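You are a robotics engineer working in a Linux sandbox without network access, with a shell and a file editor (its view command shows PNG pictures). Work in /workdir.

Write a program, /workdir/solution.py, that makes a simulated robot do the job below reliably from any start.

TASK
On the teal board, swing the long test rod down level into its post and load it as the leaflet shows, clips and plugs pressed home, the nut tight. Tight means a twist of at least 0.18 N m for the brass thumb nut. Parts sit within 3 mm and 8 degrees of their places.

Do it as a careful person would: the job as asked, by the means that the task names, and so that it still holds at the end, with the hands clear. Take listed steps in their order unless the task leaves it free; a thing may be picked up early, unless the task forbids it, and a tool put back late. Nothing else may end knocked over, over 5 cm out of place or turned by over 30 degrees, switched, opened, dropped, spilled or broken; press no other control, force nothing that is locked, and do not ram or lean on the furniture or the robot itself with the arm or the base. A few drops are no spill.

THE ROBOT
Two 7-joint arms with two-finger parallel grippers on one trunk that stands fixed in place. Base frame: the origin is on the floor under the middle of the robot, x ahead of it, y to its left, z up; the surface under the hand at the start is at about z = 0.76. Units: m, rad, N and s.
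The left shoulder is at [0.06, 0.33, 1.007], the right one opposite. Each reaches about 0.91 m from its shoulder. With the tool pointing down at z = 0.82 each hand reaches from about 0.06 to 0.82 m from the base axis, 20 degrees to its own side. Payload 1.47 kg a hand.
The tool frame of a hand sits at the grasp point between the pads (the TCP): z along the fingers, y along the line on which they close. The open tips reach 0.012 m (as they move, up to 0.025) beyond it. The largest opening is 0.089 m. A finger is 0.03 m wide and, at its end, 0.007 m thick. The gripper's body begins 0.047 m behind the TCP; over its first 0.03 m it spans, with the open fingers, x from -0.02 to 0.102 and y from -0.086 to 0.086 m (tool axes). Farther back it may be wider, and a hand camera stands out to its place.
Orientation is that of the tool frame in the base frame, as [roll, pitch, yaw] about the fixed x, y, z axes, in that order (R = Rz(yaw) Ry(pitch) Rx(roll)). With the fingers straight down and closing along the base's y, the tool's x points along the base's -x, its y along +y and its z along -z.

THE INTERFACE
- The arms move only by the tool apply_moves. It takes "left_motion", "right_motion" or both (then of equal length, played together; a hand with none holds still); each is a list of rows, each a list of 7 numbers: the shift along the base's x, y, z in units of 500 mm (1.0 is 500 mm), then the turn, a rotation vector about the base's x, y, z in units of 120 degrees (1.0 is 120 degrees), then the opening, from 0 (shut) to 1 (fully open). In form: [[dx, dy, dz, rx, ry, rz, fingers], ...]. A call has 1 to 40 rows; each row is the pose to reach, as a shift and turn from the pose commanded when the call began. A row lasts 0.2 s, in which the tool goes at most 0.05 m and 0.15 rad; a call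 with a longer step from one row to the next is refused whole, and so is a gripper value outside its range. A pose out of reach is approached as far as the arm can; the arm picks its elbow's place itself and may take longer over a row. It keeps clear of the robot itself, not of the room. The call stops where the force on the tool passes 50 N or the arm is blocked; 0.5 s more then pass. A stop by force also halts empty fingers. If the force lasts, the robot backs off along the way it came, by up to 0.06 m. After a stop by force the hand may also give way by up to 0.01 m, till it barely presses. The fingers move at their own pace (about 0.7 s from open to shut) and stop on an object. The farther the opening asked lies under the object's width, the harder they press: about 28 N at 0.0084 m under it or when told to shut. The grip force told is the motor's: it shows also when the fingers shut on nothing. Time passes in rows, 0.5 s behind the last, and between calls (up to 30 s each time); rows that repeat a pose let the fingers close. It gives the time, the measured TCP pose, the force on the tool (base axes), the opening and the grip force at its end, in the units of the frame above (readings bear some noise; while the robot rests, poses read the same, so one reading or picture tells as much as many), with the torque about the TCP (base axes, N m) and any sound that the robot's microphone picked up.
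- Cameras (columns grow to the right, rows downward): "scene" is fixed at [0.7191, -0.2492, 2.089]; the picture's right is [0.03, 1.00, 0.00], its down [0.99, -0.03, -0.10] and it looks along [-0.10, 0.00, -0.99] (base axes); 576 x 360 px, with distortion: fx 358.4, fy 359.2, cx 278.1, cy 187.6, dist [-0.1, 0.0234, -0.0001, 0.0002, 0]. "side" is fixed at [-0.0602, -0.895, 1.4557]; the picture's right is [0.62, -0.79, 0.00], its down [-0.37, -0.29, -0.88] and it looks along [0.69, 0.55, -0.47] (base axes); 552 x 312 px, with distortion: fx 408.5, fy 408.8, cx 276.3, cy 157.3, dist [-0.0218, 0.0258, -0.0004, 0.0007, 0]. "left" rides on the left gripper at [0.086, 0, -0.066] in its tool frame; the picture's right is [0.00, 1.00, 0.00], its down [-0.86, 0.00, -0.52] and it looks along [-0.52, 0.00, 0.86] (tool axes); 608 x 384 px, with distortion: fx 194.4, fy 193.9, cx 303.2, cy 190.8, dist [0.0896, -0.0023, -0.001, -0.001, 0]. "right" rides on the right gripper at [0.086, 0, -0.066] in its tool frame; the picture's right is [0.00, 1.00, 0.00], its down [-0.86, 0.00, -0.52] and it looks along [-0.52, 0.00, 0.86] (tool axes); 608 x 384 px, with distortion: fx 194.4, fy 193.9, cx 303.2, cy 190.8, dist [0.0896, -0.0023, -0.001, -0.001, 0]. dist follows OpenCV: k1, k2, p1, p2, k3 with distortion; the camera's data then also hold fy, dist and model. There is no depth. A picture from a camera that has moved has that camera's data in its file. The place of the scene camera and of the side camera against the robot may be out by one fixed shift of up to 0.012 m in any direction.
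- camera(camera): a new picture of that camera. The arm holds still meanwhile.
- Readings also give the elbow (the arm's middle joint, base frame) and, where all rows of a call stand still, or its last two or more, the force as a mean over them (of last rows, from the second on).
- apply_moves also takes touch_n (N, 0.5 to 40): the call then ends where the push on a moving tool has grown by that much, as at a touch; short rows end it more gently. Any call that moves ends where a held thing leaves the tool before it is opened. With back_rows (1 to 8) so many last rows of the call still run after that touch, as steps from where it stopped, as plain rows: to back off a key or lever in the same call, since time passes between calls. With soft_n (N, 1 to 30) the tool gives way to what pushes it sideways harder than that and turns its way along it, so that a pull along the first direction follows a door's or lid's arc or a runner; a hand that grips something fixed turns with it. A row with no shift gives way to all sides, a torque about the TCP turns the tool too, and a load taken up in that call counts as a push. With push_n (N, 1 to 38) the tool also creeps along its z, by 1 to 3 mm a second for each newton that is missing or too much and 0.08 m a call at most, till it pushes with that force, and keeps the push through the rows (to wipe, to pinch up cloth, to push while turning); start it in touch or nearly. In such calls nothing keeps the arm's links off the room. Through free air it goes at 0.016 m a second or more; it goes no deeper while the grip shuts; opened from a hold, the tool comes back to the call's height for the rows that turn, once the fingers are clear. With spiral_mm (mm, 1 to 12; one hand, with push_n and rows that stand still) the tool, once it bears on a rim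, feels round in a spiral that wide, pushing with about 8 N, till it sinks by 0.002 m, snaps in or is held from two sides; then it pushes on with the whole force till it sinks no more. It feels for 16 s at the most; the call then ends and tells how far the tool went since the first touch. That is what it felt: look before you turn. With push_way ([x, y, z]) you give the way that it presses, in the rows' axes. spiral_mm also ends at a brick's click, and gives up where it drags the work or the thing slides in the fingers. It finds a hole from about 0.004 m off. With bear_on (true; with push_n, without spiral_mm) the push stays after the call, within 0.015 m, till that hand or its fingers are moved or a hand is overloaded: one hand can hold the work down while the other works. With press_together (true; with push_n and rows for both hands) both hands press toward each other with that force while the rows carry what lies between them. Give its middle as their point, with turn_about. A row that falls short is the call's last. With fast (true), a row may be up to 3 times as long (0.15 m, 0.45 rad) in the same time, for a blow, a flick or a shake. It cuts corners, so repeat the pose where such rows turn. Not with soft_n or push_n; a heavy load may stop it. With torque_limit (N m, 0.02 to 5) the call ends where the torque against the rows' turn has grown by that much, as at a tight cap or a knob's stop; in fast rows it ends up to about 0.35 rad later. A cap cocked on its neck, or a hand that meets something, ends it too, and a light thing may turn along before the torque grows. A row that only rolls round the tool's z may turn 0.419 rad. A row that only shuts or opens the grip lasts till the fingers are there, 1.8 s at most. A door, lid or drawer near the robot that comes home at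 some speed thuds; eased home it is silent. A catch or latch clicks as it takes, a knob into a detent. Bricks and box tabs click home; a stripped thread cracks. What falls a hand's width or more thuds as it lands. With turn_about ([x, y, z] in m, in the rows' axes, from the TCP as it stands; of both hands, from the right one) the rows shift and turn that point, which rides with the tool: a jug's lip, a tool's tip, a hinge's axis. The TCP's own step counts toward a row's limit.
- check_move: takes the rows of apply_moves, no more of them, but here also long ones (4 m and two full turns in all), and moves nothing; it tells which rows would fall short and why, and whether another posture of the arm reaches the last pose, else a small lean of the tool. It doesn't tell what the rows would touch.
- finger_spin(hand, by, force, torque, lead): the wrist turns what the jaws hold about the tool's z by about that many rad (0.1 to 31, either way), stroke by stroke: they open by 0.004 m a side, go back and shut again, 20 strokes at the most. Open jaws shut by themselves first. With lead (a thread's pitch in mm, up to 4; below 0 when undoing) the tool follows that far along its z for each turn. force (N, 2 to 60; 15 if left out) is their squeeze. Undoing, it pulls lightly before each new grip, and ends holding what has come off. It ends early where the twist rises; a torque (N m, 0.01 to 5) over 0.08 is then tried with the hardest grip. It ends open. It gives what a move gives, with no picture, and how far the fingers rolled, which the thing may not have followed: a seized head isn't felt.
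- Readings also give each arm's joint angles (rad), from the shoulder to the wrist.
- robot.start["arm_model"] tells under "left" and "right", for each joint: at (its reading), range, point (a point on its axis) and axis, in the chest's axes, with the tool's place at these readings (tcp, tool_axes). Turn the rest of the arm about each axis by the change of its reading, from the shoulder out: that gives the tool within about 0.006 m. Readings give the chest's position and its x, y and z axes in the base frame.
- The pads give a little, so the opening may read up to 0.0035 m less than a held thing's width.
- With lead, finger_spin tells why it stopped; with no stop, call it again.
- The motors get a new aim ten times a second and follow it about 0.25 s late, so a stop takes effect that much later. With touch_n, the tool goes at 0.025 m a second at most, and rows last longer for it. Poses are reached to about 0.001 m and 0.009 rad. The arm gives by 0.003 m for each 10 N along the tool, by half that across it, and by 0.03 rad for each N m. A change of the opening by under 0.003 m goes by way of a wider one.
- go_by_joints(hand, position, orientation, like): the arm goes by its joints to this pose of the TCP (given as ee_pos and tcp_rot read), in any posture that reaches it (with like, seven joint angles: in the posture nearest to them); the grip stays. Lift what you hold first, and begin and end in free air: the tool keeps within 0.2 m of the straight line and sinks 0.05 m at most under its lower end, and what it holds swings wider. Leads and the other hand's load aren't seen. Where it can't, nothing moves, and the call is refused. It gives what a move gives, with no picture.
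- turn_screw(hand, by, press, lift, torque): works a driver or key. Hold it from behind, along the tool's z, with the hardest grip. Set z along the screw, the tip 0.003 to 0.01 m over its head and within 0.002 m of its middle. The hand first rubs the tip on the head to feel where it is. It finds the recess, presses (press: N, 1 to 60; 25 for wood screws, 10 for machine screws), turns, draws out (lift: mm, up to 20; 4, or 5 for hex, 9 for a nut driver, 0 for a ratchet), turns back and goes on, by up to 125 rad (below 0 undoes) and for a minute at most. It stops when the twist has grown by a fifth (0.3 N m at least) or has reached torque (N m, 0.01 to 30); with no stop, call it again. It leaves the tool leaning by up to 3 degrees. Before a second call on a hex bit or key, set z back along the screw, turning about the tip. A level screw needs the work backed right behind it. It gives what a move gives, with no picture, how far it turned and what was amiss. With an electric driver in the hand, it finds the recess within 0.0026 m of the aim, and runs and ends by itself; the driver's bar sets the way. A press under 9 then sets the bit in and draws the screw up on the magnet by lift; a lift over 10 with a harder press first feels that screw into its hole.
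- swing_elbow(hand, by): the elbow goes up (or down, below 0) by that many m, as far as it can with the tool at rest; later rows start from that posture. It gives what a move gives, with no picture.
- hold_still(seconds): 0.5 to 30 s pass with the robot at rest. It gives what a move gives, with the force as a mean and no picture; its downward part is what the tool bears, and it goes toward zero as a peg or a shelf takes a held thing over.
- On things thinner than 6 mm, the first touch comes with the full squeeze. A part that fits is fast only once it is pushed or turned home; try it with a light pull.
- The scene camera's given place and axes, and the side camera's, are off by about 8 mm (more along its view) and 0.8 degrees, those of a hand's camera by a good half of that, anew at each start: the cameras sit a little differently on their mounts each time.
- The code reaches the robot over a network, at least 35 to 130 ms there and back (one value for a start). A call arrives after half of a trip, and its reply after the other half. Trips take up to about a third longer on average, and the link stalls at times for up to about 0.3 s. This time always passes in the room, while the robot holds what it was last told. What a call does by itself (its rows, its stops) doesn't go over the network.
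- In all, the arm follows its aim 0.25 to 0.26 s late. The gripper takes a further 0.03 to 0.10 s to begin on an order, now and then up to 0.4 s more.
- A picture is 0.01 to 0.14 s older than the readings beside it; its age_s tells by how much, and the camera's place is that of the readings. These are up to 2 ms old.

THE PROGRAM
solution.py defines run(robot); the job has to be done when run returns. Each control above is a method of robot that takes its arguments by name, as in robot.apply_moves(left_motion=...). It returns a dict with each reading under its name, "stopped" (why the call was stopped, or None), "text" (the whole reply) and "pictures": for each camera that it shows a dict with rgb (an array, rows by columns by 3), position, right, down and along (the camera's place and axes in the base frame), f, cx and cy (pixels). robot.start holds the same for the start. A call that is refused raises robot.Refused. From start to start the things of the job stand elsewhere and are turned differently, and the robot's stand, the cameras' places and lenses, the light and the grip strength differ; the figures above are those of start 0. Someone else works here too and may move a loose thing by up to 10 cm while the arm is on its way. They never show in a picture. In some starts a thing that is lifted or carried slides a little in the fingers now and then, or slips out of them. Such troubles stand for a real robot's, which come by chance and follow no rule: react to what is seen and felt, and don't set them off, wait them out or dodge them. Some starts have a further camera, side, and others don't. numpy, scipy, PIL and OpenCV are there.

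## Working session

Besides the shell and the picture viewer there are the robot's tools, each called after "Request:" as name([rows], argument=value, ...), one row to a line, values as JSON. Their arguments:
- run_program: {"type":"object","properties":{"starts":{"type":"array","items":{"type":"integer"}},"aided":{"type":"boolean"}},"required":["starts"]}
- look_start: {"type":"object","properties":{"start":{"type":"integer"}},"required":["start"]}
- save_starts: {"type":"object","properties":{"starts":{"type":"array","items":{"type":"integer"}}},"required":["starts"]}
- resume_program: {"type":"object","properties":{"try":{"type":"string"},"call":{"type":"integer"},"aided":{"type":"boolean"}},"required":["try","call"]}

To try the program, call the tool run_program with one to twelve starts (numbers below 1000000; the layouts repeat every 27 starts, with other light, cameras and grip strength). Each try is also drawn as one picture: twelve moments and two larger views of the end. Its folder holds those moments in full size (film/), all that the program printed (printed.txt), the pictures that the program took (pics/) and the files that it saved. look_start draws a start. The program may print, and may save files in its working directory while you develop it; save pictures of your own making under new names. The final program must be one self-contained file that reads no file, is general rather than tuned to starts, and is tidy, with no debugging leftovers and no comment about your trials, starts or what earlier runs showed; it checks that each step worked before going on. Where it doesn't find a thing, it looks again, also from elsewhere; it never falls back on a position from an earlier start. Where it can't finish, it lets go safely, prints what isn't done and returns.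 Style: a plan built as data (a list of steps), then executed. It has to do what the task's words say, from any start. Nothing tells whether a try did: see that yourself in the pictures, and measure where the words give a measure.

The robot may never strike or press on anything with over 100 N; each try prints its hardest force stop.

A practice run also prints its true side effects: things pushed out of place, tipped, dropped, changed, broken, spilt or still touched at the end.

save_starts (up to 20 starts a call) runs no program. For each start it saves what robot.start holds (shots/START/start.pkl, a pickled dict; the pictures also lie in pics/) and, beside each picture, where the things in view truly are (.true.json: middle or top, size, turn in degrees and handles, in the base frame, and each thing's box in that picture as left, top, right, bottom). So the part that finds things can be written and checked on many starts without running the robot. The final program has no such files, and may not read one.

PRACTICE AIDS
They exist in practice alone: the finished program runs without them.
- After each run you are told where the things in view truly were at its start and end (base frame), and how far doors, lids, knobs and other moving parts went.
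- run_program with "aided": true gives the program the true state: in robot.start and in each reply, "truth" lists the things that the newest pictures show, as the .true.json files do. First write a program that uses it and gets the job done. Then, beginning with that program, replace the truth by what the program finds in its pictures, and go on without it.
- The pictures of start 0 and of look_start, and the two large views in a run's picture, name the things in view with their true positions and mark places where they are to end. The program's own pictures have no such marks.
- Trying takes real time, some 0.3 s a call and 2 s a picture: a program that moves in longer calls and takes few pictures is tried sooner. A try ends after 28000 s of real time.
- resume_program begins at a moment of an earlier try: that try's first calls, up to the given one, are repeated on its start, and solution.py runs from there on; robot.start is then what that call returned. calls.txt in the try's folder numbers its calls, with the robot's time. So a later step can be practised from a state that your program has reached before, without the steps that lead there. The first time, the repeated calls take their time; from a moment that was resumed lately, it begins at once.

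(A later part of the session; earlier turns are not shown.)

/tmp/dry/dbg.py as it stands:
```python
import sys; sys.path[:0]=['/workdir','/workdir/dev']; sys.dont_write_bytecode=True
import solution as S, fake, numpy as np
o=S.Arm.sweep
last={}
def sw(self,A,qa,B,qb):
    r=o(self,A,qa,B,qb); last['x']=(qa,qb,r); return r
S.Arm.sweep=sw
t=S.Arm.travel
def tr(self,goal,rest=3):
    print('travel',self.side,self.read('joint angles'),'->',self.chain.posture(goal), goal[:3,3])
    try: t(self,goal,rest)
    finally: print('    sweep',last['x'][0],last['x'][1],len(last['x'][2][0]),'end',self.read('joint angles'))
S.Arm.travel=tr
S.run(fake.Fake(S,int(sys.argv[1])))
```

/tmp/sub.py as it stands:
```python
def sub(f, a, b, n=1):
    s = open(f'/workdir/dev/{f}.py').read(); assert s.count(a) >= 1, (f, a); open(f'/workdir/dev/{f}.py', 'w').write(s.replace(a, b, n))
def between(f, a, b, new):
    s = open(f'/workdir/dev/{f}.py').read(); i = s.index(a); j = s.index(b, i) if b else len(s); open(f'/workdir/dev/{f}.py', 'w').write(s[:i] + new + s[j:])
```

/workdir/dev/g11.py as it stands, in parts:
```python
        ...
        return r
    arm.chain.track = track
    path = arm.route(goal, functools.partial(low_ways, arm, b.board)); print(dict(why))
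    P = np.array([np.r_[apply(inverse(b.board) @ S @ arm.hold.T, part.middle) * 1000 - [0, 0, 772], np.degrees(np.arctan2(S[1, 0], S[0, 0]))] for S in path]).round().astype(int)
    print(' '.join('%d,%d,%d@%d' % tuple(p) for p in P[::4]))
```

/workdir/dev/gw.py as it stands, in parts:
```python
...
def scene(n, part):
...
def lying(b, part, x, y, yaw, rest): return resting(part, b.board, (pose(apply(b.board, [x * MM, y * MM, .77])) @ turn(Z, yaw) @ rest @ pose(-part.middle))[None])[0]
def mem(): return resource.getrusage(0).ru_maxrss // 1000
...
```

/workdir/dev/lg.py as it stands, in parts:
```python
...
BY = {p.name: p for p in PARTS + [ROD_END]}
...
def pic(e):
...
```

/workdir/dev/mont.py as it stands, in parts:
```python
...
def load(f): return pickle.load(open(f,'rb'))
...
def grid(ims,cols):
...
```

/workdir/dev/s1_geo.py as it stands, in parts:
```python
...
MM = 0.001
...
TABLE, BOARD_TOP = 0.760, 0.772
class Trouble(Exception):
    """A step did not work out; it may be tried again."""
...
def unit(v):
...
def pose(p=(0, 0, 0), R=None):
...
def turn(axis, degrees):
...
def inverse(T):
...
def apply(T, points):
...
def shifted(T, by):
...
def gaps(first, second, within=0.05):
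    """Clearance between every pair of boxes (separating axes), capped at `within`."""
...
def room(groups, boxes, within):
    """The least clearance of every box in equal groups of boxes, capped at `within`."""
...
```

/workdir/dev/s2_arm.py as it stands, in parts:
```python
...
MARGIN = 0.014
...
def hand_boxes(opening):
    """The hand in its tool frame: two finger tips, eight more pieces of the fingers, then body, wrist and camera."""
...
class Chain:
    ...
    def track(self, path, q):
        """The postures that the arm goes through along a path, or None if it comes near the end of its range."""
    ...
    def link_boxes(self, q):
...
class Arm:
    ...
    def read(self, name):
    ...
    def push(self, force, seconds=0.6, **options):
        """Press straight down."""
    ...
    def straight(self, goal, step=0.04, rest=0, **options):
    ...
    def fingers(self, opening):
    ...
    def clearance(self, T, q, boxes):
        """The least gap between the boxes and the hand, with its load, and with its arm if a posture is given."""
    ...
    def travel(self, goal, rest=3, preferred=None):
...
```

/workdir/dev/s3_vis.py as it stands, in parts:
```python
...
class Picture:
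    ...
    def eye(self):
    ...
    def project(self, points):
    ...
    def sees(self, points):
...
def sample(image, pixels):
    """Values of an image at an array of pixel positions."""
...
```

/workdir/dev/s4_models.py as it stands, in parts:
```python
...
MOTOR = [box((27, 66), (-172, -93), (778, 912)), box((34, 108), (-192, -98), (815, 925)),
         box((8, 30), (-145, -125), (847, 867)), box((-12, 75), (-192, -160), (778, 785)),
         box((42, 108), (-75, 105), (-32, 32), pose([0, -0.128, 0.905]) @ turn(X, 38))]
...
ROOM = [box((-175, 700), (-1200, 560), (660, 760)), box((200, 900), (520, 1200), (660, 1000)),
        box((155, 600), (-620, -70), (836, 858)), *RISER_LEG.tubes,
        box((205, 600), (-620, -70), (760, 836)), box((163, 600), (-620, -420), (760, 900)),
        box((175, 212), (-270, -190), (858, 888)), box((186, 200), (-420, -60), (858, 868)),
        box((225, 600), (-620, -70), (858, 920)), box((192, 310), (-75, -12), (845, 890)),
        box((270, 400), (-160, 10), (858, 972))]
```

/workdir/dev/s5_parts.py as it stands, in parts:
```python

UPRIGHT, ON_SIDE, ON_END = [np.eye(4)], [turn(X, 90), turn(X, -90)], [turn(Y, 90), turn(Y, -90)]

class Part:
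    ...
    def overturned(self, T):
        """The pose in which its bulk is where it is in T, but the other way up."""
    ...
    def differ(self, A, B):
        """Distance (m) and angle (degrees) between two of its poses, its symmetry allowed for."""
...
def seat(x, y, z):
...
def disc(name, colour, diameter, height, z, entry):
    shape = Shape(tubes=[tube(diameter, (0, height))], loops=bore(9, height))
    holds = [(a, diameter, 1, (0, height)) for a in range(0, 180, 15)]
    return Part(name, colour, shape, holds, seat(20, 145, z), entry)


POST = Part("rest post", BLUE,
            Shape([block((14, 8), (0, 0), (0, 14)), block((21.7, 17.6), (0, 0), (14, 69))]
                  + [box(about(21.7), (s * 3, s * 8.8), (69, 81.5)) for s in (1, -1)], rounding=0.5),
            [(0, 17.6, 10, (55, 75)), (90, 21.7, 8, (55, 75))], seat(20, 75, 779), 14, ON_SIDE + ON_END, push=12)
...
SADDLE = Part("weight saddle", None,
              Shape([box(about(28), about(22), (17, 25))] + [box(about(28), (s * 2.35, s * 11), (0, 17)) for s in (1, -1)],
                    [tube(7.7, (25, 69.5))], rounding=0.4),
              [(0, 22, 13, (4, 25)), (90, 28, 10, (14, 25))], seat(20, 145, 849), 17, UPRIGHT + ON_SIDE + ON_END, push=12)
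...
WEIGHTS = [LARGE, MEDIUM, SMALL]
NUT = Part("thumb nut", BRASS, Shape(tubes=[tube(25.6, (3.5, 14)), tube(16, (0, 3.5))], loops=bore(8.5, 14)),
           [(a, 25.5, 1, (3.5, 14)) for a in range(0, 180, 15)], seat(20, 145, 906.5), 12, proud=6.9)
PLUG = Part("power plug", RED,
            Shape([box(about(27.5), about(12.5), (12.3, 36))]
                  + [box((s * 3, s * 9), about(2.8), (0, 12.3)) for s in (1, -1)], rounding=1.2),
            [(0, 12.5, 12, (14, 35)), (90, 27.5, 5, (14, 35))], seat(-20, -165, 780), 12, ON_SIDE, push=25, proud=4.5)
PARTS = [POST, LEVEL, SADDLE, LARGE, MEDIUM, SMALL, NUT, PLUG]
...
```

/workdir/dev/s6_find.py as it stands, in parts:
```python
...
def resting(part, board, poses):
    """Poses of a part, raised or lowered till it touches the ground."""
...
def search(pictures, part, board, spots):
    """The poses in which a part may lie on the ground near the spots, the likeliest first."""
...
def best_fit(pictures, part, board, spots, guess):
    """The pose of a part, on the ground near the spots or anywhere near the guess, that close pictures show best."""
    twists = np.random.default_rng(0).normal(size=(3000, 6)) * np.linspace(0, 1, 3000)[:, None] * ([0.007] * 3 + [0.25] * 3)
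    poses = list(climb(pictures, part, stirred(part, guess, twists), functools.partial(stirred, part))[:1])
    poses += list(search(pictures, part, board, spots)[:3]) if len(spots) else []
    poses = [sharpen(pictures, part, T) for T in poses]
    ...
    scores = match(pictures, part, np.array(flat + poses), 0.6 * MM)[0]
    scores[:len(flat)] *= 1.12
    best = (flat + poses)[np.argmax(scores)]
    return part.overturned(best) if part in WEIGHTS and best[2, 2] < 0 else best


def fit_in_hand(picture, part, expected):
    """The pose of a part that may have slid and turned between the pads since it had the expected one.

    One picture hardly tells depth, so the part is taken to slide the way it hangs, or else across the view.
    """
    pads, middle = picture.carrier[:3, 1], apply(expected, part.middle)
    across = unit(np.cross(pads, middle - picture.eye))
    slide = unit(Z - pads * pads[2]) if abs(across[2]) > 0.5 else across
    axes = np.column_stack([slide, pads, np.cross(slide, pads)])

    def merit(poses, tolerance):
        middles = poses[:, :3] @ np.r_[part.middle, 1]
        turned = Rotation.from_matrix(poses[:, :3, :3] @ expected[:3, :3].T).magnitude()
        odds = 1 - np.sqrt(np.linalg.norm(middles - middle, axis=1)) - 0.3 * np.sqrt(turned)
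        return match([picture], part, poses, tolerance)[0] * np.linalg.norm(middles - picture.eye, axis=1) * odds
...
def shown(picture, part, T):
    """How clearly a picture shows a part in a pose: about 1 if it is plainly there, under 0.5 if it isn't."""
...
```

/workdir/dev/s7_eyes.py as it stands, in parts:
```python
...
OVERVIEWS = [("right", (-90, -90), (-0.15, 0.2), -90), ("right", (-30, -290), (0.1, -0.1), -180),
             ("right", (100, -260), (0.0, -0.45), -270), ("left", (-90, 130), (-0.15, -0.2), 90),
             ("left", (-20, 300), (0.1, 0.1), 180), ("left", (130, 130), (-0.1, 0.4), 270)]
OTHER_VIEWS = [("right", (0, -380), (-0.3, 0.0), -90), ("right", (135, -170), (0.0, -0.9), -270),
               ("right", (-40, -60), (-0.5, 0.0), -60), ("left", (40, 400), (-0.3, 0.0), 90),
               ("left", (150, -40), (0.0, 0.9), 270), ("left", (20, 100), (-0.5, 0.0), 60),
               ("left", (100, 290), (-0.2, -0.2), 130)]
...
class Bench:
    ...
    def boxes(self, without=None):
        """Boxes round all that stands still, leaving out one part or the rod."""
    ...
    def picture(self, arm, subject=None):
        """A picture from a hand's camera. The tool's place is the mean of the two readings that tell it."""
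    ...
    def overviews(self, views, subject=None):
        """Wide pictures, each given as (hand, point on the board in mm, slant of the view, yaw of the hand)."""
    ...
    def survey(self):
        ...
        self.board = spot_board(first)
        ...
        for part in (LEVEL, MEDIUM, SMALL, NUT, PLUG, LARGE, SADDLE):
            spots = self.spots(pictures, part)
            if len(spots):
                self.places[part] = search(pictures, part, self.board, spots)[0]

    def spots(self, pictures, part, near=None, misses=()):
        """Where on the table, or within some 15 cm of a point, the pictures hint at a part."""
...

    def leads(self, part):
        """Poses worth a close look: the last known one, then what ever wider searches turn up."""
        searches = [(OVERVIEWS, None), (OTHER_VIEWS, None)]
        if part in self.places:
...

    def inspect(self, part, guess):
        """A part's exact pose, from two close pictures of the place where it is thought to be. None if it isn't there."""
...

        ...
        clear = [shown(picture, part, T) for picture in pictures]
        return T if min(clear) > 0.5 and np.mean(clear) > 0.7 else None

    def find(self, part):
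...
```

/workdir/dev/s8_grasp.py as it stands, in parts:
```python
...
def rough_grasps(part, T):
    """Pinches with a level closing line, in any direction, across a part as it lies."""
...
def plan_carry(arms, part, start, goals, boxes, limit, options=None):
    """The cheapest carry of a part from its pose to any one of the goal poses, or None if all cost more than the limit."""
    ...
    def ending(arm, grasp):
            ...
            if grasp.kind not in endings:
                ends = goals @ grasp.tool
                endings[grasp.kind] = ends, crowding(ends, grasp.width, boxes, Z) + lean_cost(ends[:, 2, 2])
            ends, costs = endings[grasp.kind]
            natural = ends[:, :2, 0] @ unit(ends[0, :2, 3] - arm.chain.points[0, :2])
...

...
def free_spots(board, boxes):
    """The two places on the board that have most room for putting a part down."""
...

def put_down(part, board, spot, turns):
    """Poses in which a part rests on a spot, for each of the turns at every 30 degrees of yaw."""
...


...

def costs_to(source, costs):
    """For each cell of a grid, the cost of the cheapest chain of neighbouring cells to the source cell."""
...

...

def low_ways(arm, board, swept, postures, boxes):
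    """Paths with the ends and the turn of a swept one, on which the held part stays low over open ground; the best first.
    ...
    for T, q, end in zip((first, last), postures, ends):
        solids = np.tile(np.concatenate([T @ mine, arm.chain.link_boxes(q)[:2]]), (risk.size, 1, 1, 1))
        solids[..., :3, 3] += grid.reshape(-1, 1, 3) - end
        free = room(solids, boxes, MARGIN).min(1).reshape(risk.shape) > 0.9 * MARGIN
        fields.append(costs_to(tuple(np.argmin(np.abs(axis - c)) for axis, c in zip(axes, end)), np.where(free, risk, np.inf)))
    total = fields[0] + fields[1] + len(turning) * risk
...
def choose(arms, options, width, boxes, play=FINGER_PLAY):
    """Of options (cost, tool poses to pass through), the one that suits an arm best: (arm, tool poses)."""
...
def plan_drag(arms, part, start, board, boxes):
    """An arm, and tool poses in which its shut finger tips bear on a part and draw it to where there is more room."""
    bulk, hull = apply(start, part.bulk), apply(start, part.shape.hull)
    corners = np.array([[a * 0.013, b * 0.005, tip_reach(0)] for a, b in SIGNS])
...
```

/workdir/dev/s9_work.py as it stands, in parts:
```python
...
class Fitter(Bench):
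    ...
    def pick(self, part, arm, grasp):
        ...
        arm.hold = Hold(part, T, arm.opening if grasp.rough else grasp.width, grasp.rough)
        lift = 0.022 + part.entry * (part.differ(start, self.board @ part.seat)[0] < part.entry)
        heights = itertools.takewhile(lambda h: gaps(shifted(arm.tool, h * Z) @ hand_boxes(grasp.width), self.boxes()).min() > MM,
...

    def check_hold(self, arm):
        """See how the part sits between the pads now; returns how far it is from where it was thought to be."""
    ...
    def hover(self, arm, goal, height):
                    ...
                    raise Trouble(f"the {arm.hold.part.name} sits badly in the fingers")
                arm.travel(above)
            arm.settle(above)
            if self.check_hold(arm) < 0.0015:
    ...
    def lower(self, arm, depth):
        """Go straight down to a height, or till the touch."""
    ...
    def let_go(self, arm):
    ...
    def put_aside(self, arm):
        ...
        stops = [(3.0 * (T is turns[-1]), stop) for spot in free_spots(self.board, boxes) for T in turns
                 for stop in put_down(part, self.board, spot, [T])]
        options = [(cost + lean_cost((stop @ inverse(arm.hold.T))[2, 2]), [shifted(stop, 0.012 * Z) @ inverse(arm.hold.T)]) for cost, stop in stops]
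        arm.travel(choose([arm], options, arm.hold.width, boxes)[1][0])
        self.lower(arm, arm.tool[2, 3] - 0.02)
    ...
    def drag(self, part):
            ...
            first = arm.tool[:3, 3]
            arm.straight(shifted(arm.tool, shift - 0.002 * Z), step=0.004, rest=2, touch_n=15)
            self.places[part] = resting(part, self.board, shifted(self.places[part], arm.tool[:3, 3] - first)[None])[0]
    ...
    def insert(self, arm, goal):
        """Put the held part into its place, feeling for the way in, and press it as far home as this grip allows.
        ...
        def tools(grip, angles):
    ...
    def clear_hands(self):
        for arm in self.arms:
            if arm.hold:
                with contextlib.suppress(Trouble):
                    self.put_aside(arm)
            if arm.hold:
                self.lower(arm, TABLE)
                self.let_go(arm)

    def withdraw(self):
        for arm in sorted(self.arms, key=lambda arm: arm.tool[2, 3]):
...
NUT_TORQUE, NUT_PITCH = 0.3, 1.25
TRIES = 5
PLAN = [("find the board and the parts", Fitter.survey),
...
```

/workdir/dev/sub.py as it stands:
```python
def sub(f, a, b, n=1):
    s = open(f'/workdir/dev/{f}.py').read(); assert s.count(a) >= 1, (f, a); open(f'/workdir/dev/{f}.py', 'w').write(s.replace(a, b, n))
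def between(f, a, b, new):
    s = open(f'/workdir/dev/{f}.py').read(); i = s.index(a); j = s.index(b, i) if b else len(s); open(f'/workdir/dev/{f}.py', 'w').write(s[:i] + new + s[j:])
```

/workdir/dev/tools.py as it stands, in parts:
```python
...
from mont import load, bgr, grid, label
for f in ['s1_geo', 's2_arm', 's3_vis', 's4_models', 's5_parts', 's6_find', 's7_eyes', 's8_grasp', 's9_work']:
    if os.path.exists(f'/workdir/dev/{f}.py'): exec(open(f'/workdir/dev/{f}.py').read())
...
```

```bash
cd /workdir; python3 - <<'E'
s = open('/workdir/dev/g11.py').read()
s = s.replace("    arm.chain.track = track\n", """    arm.chain.track = track
    pa = arm.passable
    def passable(path, q, boxes):
        r = pa(path, q, boxes); Q = tr(path, q)
        if not r and Q is not None and why['said'] < 4:
            why['said'] += 1; c = [arm.clearance(T, q, boxes) for T, q in zip(path, Q)]; i = np.argmin(c); g = gaps(arm.chain.link_boxes(Q[i]), boxes)
            print('  ', i, len(path), (apply(inverse(b.board), path[i][:3, 3]) * 1000).round(), np.degrees(np.arctan2(path[i][1, 0], path[i][0, 0])).round(), '%.1f' % (c[i] * 1000), (g.min(1) * 1000).round(), g.argmin(1), len(boxes))
        return r
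    arm.passable = passable
""")
open('/workdir/dev/g11.py', 'w').write(s)
E
python3 dev/g11.py 55:0 65:0 2>&1 | cut -c1-200
```

```text
== 1 rest post right (0, -30, 0, 14) [-0.13  0.18 -0.01  2.16  0.64  0.98  1.02] [ 0.85  0.88 -0.01  1.01 -0.33  1.65 -0.69]
   68 81 [-30. -11. 871.] 90.0 -2.8 [12. -3. 50.] [40 40  0] 101
   66 79 [-30. -11. 871.] 90.0 -2.7 [12. -3. 50.] [40 40  0] 101
   70 83 [-30. -11. 871.] 90.0 -2.9 [12. -3. 50.] [40 40  0] 101
   66 79 [-30. -11. 871.] 90.0 -2.8 [12. -3. 50.] [40 40  0] 101
{'ok': 22, 'said': 4, 'unsolved': 2}
30,-260,64@-90 14,-236,108@-73 -26,-196,158@-41 -74,-171,200@-12 -126,-161,234@15 -175,-167,260@41 -190,-165,280@62 -113,-81,255@73 -68,25,163@84 -49,75,89@90 -18,75,80@90 12,75,71@90
== 11 rest post right (0, -30, 0, 14) [-0.23  0.35  0.    1.92  0.58  1.08  1.01] [ 0.74  0.87 -0.02  1.03 -0.37  1.6  -0.78]
   62 73 [-30. -11. 871.] 90.0 3.0 [14.  3. 50.] [40 40  0] 105
   62 73 [-30. -11. 871.] 90.0 3.1 [14.  3. 50.] [40 40  0] 105
   66 77 [-30. -11. 871.] 90.0 3.0 [14.  3. 50.] [40 40  0] 105
   62 73 [-30. -11. 871.] 90.0 3.1 [14.  3. 50.] [40 40  0] 105
{'ok': 20, 'said': 4}
30,-260,64@-90 12,-229,112@-73 -35,-176,168@-41 -94,-139,212@-13 -157,-120,245@14 -218,-119,267@41 -235,-118,280@62 -137,-51,255@72 -62,35,159@84 -26,75,83@90 5,75,73@90
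```

```bash
cd /workdir; cat > /tmp/e3.py <<'E'
exec(open('/workdir/dev/sub.py').read())
between('s8_grasp', '        solids = np.tile(np.concatenate([T @ mine', '        fields.append(', '''        free = free_shifts(arm, T, q, grid.reshape(-1, 3) - end, mine, boxes).reshape(risk.shape)
''')
sub('s8_grasp', 'def low_ways(', '''def free_shifts(arm, T, q, shifts, mine, boxes):
    """By which of the shifts a tool pose stays within the arm's reach, with room for the forearm and for the hand's boxes."""
    nodes, which = np.unique(np.round(shifts / 0.045) * 0.045, axis=0, return_inverse=True)
    found = [arm.chain.track([shifted(T, node)], q) for node in nodes]
    solids = np.array([np.r_[T @ mine, shifted(arm.chain.link_boxes((there or [q])[0])[:2], -node)] for there, node in zip(found, nodes)])
    solids, reached = solids[which.ravel()], np.array([bool(there) for there in found])[which.ravel()]
    solids[..., :3, 3] += shifts[:, None]
    return reached & (room(solids, boxes, MARGIN).min(1) > 0.9 * MARGIN)


def low_ways(''')
E
python3 /tmp/e3.py; bash dev/g10.sh
```

```text
bub count 27 rows 69 meanh 64 t 2.2
lar count 23 rows 45 meanh 80 t 2.2
med count 23 rows 51 meanh 76 t 2.2
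pow count 31 rows 55 meanh 43 t 1.6
res count 24 rows 102 meanh 72 t 2.6
sma count 23 rows 51 meanh 75 t 2.5
thu count 23 rows 66 meanh 72 t 3.2
wei count 32 rows 51 meanh 80 t 2.0
23   bub SWEEP24 n99 h204/296 6.9s 
```

```bash
cd /workdir; cat > dev/w3.py <<'E'
exec(open('/workdir/dev/lg.py').read().split("if __name__")[0])
def print_along(picture, part, T):
    radius, height = part.shape.hull[:, [0, 2]].max(0)
    angles, radii = np.meshgrid(np.radians(np.arange(0, 360, 3)), np.arange(0.0055, radius - 0.0012, 0.0005))
    points = apply(T, np.dstack([radii * np.cos(angles), radii * np.sin(angles), np.full(radii.shape, height)]))
    white = np.log(sample(picture.rgb.min(2), picture.project(points)) + 10)
    strokes = ndimage.white_tophat(white, (13, 1))
    seen = picture.sees(points.reshape(-1, 3)).mean()
    return ndimage.uniform_filter(strokes, (6, 12), mode='wrap').max(0), seen
R = []
for run in sorted(glob.glob('/workdir/runs/015*/log.pk')):
    for e in pickle.load(open(run, 'rb')):
        if e['subject'] in ('large weight', 'medium weight', 'small weight') and e['fits'] and e['fits'][-1][2] > .7:
            part, T = BY[e['fits'][-1][0]], e['fits'][-1][1]; p = pic(e); sq = unit(p.eye - apply(T, part.middle)) @ T[:3, 2]
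            a, seen = print_along(p, part, T); k = a.argmax(); rest = np.roll(a, -k)[22:-22].max()
            if sq > .35 and seen > .9: R.append((part.name[:3], a.max(), rest, sq, run[-10:-7], e['n']))
for n in ('lar', 'med', 'sma'):
    r = [x for x in R if x[0] == n]; print(n, len(r), 'label lowest', [('%.2f' % x[1], '%.2f' % x[3], x[4], x[5]) for x in sorted(r, key=lambda x: x[1])[:4]], '\n   bare highest', [('%.2f' % x[2], '%.2f' % x[3], x[4], x[5]) for x in sorted(r, key=lambda x: -x[2])[:4]])
E
python3 dev/w3.py
```

```text
lar 39 label lowest [('0.44', '0.70', '127', 51), ('0.48', '0.83', '127', 50), ('0.49', '0.84', '124', 46), ('0.49', '0.83', '130', 56)] 
   bare highest [('0.21', '0.90', '112', 50), ('0.14', '0.68', '130', 51), ('0.12', '0.73', '110', 33), ('0.12', '0.89', '110', 32)]
med 40 label lowest [('0.30', '0.72', '113', 42), ('0.40', '0.85', '113', 41), ('0.51', '0.85', '130', 63), ('0.52', '0.52', '113', 39)] 
   bare highest [('0.19', '0.72', '127', 58), ('0.17', '0.90', '109', 45), ('0.13', '0.71', '124', 54), ('0.13', '0.56', '128', 44)]
sma 30 label lowest [('0.37', '0.84', '114', 67), ('0.37', '0.73', '112', 67), ('0.47', '0.88', '114', 65), ('0.48', '0.86', '112', 66)] 
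   bare highest [('0.55', '0.97', '124', 64), ('0.31', '0.58', '113', 47), ('0.23', '0.56', '110', 47), ('0.15', '0.84', '130', 70)]
```

```bash
cd /workdir; cat > /tmp/e4.py <<'E'
exec(open('/workdir/dev/sub.py').read())
# --- finding
sub('s6_find', '''    scores[:len(flat)] *= 1.12
    best = (flat + poses)[np.argmax(scores)]
    return part.overturned(best) if part in WEIGHTS and best[2, 2] < 0 else best
''', '''    scores[:len(flat)] *= 1.12
    sunk = (resting(part, board, np.array(flat + poses)) - flat - poses)[:, 2, 3] > 0.004
    return (flat + poses)[np.argmax(scores - 0.4 * np.abs(scores) * sunk)]


def label_on_top(pictures, part, T):
    """A weight's pose, turned over if need be so that its top is the face with the white print."""
    radius, height = part.shape.hull[:, [0, 2]].max(0)
    angles, radii = np.meshgrid(np.radians(np.arange(0, 360, 3)), np.arange(0.0055, radius - 0.0012, 0.0005))
    ring = np.dstack([radii * np.cos(angles), radii * np.sin(angles), np.full(radii.shape, height)])
    prints = []
    for S, picture in itertools.product((T, part.overturned(T)), pictures):
        points = apply(S, ring)
        if unit(picture.eye - points[0, 0]) @ S[:3, 2] > 0.35 and picture.sees(points.reshape(-1, 3)).mean() > 0.9:
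            strokes = ndimage.white_tophat(np.log(sample(picture.rgb.min(2), picture.project(points)) + 10), (13, 1))
            prints.append((ndimage.uniform_filter(strokes, (6, 12), mode="wrap").max(), S))
    contrast, S = max(prints, key=lambda found: found[0], default=(1.0, T if T[2, 2] > 0 else part.overturned(T)))
    return S if contrast > 0.25 else part.overturned(S)
''')
sub('s6_find', "(resting(part, board, np.array(flat + poses)) - flat - poses)[:, 2, 3]", "(resting(part, board, np.array(flat + poses)) - np.array(flat + poses))[:, 2, 3]")
sub('s7_eyes', '''        return T if min(clear) > 0.5 and np.mean(clear) > 0.7 else None
''', '''        if min(clear) < (0.5 if part.colour else 0.68) or np.mean(clear) < 0.7:
            return None
        return label_on_top(pictures, part, T) if part in WEIGHTS else T
''')
between('s7_eyes', '        searches = [(OVERVIEWS, None)', '    def inspect(', '''        searches, misses = [(OVERVIEWS, None), (OTHER_VIEWS, None)], []
        if part in self.places:
            yield self.places[part]
            near = apply(self.places[part], part.middle)
            x, y, _ = apply(inverse(self.board), near) / MM
            side, sign = ("left", 1) if near[1] > 0 else ("right", -1)
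            searches.insert(0, ([(side, (x, y), (-0.3, 0), 90 * sign), (side, (x, y), (0, 0.4 * sign), 240 * sign)], near))
        for views, near in searches:
            pictures = self.overviews(views, part)
            for _ in range(2 if near is not None else 3):
                guess = self.likeliest(pictures, part, near, misses)
                if guess is not None and max(shown(picture, part, guess) for picture in pictures) > 0.45:
                    yield guess

''')
between('s7_eyes', '''            spots = self.spots(pictures, part)
''', '    def spots(', '''            guess = self.likeliest(pictures, part, None, [])
            if guess is not None:
                self.places[part] = guess

''')
sub('s7_eyes', '    def leads(self, part):', '''    def likeliest(self, pictures, part, near, tried):
        """The pose that wide pictures suggest for a part, outside of other things and away from the points tried; or None."""
        for _ in range(4):
            spots = self.spots(pictures, part, near, tried)
            if len(spots) == 0:
                break
            guess = search(pictures, part, self.board, spots)[0]
            tried.append(apply(guess, part.middle))
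            if gaps(guess @ part.solids, self.board @ np.r_[MOTOR, ROOM]).min() > -0.006:
                return guess
        return None

    def leads(self, part):''')
# --- parts
sub('s5_parts', "UPRIGHT, ON_SIDE, ON_END = [np.eye(4)], [turn(X, 90), turn(X, -90)], [turn(Y, 90), turn(Y, -90)]", "UPRIGHT, ON_SIDE, ON_END = [np.eye(4)], [turn(X, 90)], [turn(Y, 90)]")
sub('s5_parts', "seat(20, 145, z), entry)", "seat(20, 145, z), entry, UPRIGHT + ON_SIDE)")
sub('s5_parts', "seat(20, 145, 906.5), 12, proud", "seat(20, 145, 906.5), 12, UPRIGHT + ON_SIDE, proud")
# --- planning
between('s8_grasp', 'def put_down(', 'def costs_to(', '''def put_down(part, board, spot, rests):
    """Poses in which a part lies on a spot in one of the rests, at every 30 degrees of yaw."""
    poses = [pose(spot) @ turn(Z, yaw) @ T @ pose(-part.middle) for T in rests
             for yaw in range(0, 30 if part.is_round and abs(T[2, 2]) > 0.99 else 180 if T[2, 2] > 0.99 else 360, 30)]
    return resting(part, board, np.array(poses))


def alike(part, poses):
    """All the poses that differ from these only by the part's symmetry."""
    return (np.reshape(poses, (-1, 1, 4, 4)) @ part.turns).reshape(-1, 4, 4)


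def plan_move(arms, part, start, board, boxes):
    """The first carry on a part's way to its seat (None if no hand can get a hold), and whether it ends there."""
    seats = alike(part, shifted(board @ part.seat, part.proud * Z))
    direct = plan_carry(arms, part, start, seats, boxes, 9.0)
    if direct and direct.cost < 4.5:
        return direct, True
    best, total = direct, direct.cost + 1 if direct else 16.0
    rests = part.rests + (UPRIGHT if start[2, 2] > 0.999 and part.rests[0] is not UPRIGHT[0] else [])
    spots = free_spots(board, boxes)
    for spot, rest in itertools.product(spots, rests):
        stops = put_down(part, board, spot, [rest])
        if plan_carry(arms, part, start, alike(part, stops), boxes, total - 1.5) is None:
            continue
        for stop in stops:
            onward = plan_carry(arms, part, stop, seats, boxes, min(9.0, total - 1.2))
            first = onward and plan_carry(arms, part, start, alike(part, stop), boxes, total - onward.cost)
            if first:
                best, total = first, first.cost + onward.cost
        if best is not direct:
            break
    spot = max(spots, key=lambda p: np.linalg.norm(p - start[:3, 3]))
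    as_found = put_down(part, board, spot, [pose(R=start[:3, :3])])
    best = best or plan_carry(arms, part, start, alike(part, put_down(part, board, spot, rests)), boxes, 12.0)
    best = best or plan_carry(arms, part, start, alike(part, as_found), boxes, 12.0)
    best = best or plan_carry(arms, part, start, alike(part, as_found), boxes, 12.0, rough_grasps(part, start))
    return best, best is not None and best is direct


''')
sub('s8_grasp', '''                ends = goals @ grasp.tool
''', '''                ends = goals @ grasp.tool
                ends = ends[ends[:, 2, 2] < max(-0.2, ends[:, 2, 2].min() + 1e-3)]
''')
sub('s8_grasp', '''    bulk, hull = apply(start, part.bulk)''', '''    bulk, hull = apply(start, part.bulk)''')
# --- work
between('s9_work', '        lift = 0.022 + part.entry', '    def check_hold(', '''        self.rise(arm, 0.022 + part.entry * (part.differ(start, self.board @ part.seat)[0] < part.entry), 0.005)
        self.check_hold(arm)

    def rise(self, arm, most, step):
        """Go straight up, as far as there is room."""
        hand, boxes = arm.tool @ hand_boxes(arm.opening), self.boxes()
        least = min(MM, gaps(hand, boxes).min())
        heights = itertools.takewhile(lambda h: gaps(shifted(hand, h * Z), boxes).min() >= least, np.arange(0.006, most + MM, 0.004))
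        arm.straight(shifted(arm.tool, max(heights, default=0.004) * Z), step=step, rest=2)

    def still_held(self, arm):
        """Raise if the part has turned to another width in the fingers, or has left them and must lie somewhere below."""
        hold = arm.hold
        if arm.emptied:
            below, arm.hold = resting(hold.part, self.board, (arm.tool @ hold.T)[None])[0], None
            arm.fingers(hold.width)
            self.rise(arm, 0.07, 0.02)
            self.places[hold.part] = below
            raise Trouble(f"the {hold.part.name} slipped out of the fingers")
        if abs(arm.opening - hold.width) > 0.005 and not hold.rough:
            hold.width, hold.rough = arm.opening, True
            raise Trouble(f"the {hold.part.name} has turned in the fingers")

    def carry(self, arm, tool):
        """Take the held part to a tool pose, slowly and low over the board, so that it could not fall far."""
        try:
            arm.travel(tool, preferred=functools.partial(low_ways, arm, self.board))
        finally:
            self.still_held(arm)

''')
sub('s9_work', "                arm.travel(above)\n", "                self.carry(arm, above)\n")
sub('s9_work', "        arm.travel(choose([arm], options, arm.hold.width, boxes)[1][0])", "        self.carry(arm, choose([arm], options, arm.hold.width, boxes)[1][0])")
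sub('s9_work', "for stop in put_down(part, self.board, spot, [T])]", "for stop in alike(part, put_down(part, self.board, spot, [T]))]")
sub('s9_work', "arm.straight(shifted(arm.tool, shift - 0.002 * Z), step=0.004, rest=2, touch_n=15)", "arm.push(5, 1.0)\n            arm.straight(shifted(arm.tool, shift), step=0.004, rest=2, push_n=5, push_way=[0, 0, -1])")
sub('s9_work', 'TRIES = 5', 'TRIES = 10')
between('s9_work', '''            if arm.hold:
                self.lower(arm, TABLE)''', '    def withdraw(', '''            if arm.hold:
                self.lower(arm, TABLE)
                self.let_go(arm)

''')
E
python3 /tmp/e4.py; cat > dev/g12.py <<'E'
"""random drops: g12.py seed count"""
exec(open('/workdir/dev/gw.py').read())
rng = np.random.default_rng(int(sys.argv[1]))
def rests_of(part):
    r = {'up': np.eye(4), 'side': turn(X, 90), 'down': turn(X, 180)}
    if not part.is_round: r['end'] = turn(Y, 90)
    if part is SADDLE: r['down'] = turn(X, 100)
    if part in (PLUG, POST): r.pop('up')
    if part is POST: r.pop('down')
    return r
cases = [(p, k) for p in PARTS for k in rests_of(p)][int(sys.argv[1]) % 2::2]
for part, k in cases:
  line = f'{part.name} {k}:'
  for _ in range(int(sys.argv[2])):
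    n = rng.choice(ALL); b = scene(n, part); b.places.pop(part, None); boxes = b.boxes(part)
    while True:
        x, y = rng.uniform(-130, 110), rng.uniform(-300, 280)
        if x > 10 and -230 < y < 60: continue
        T = lying(b, part, x, y, rng.uniform(0, 360), rests_of(part)[k])
        if gaps(shifted(T, 2 * MM * Z) @ part.solids, boxes).min() > 0: break
    t0 = time.time(); txt = ''
    for i in range(5):
        c, last = plan_move(b.arms, part, T, b.board, boxes)
        if c is None:
            try: arm, tools = plan_drag(b.arms, part, T, b.board, boxes)
            except Trouble: txt += 'NONE!!'; break
            T = resting(part, b.board, shifted(T, tools[-1][:3, 3] - tools[0][:3, 3])[None])[0]; txt += 'D'; continue
        txt += 'R' if c.grasp.rough else 'c' if c.cost < 6 else 'C'; T = c.goal
        if last: break
    else: txt += 'LOOP!!'
    line += f' {txt}' + (f'({n % 27}:{x:.0f},{y:.0f})' if '!' in txt or 'D' in txt else '') + (f'[{time.time() - t0:.0f}s]' if time.time() - t0 > 15 else '')
  print(line, mem(), flush=True)
E
(timeout 560 python3 dev/g12.py 0 6 > /tmp/a.txt 2>&1 & timeout 560 python3 dev/g12.py 1 6 > /tmp/b.txt 2>&1; wait); cat /tmp/a.txt /tmp/b.txt | sort
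```

```text
bubble level down: cCcc cCcc cCcc[27s] Ccc[18s] Ccc[17s] cCc 254
bubble level end: c ccc cc Cc c cccccLOOP!!(3:-87,-70) 255
bubble level side: cc cc c c cc c 247
bubble level up: c c Rc c c c 249
large weight down: cc[33s] cc[44s] cc[34s] cc[29s] cc[35s] cc[33s] 286
large weight side: c c c c c c 276
large weight up: c c c c c c 280
medium weight up: c c c c c c 300
rest post end: c cc c cc cc cc[21s] 242
rest post side: cc cc c cc c cc[20s] 242
weight saddle down: cc cc cc Rcc Cc cc 261
weight saddle end: cc cc[16s] c cc cc cc[19s] 261
weight saddle side: cc cc ccc ccc cc cc 257
weight saddle up: c c c c c c 257
```

```bash
cd /workdir; ls; wc -l dev/s*.py dev/dbg.py; cat dev/build.sh
```

```text
dev
pics
runs
shots
solution.py
start0
view
   133 dev/s1_geo.py
   306 dev/s2_arm.py
   278 dev/s3_vis.py
    44 dev/s4_models.py
    76 dev/s5_parts.py
   269 dev/s6_find.py
   287 dev/s7_eyes.py
   307 dev/s8_grasp.py
   341 dev/s9_work.py
     4 dev/sub.py
    75 dev/dbg.py
  2120 total
#!/bin/bash
# build.sh [dbg [extra python line]]
cd /workdir; cat dev/s[1-9]_*.py > solution.py
if [ "$1" = dbg ]; then cat dev/dbg.py >> solution.py; echo "$2" >> solution.py; fi
python3 -B -c "import solution" && wc -l solution.py
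```

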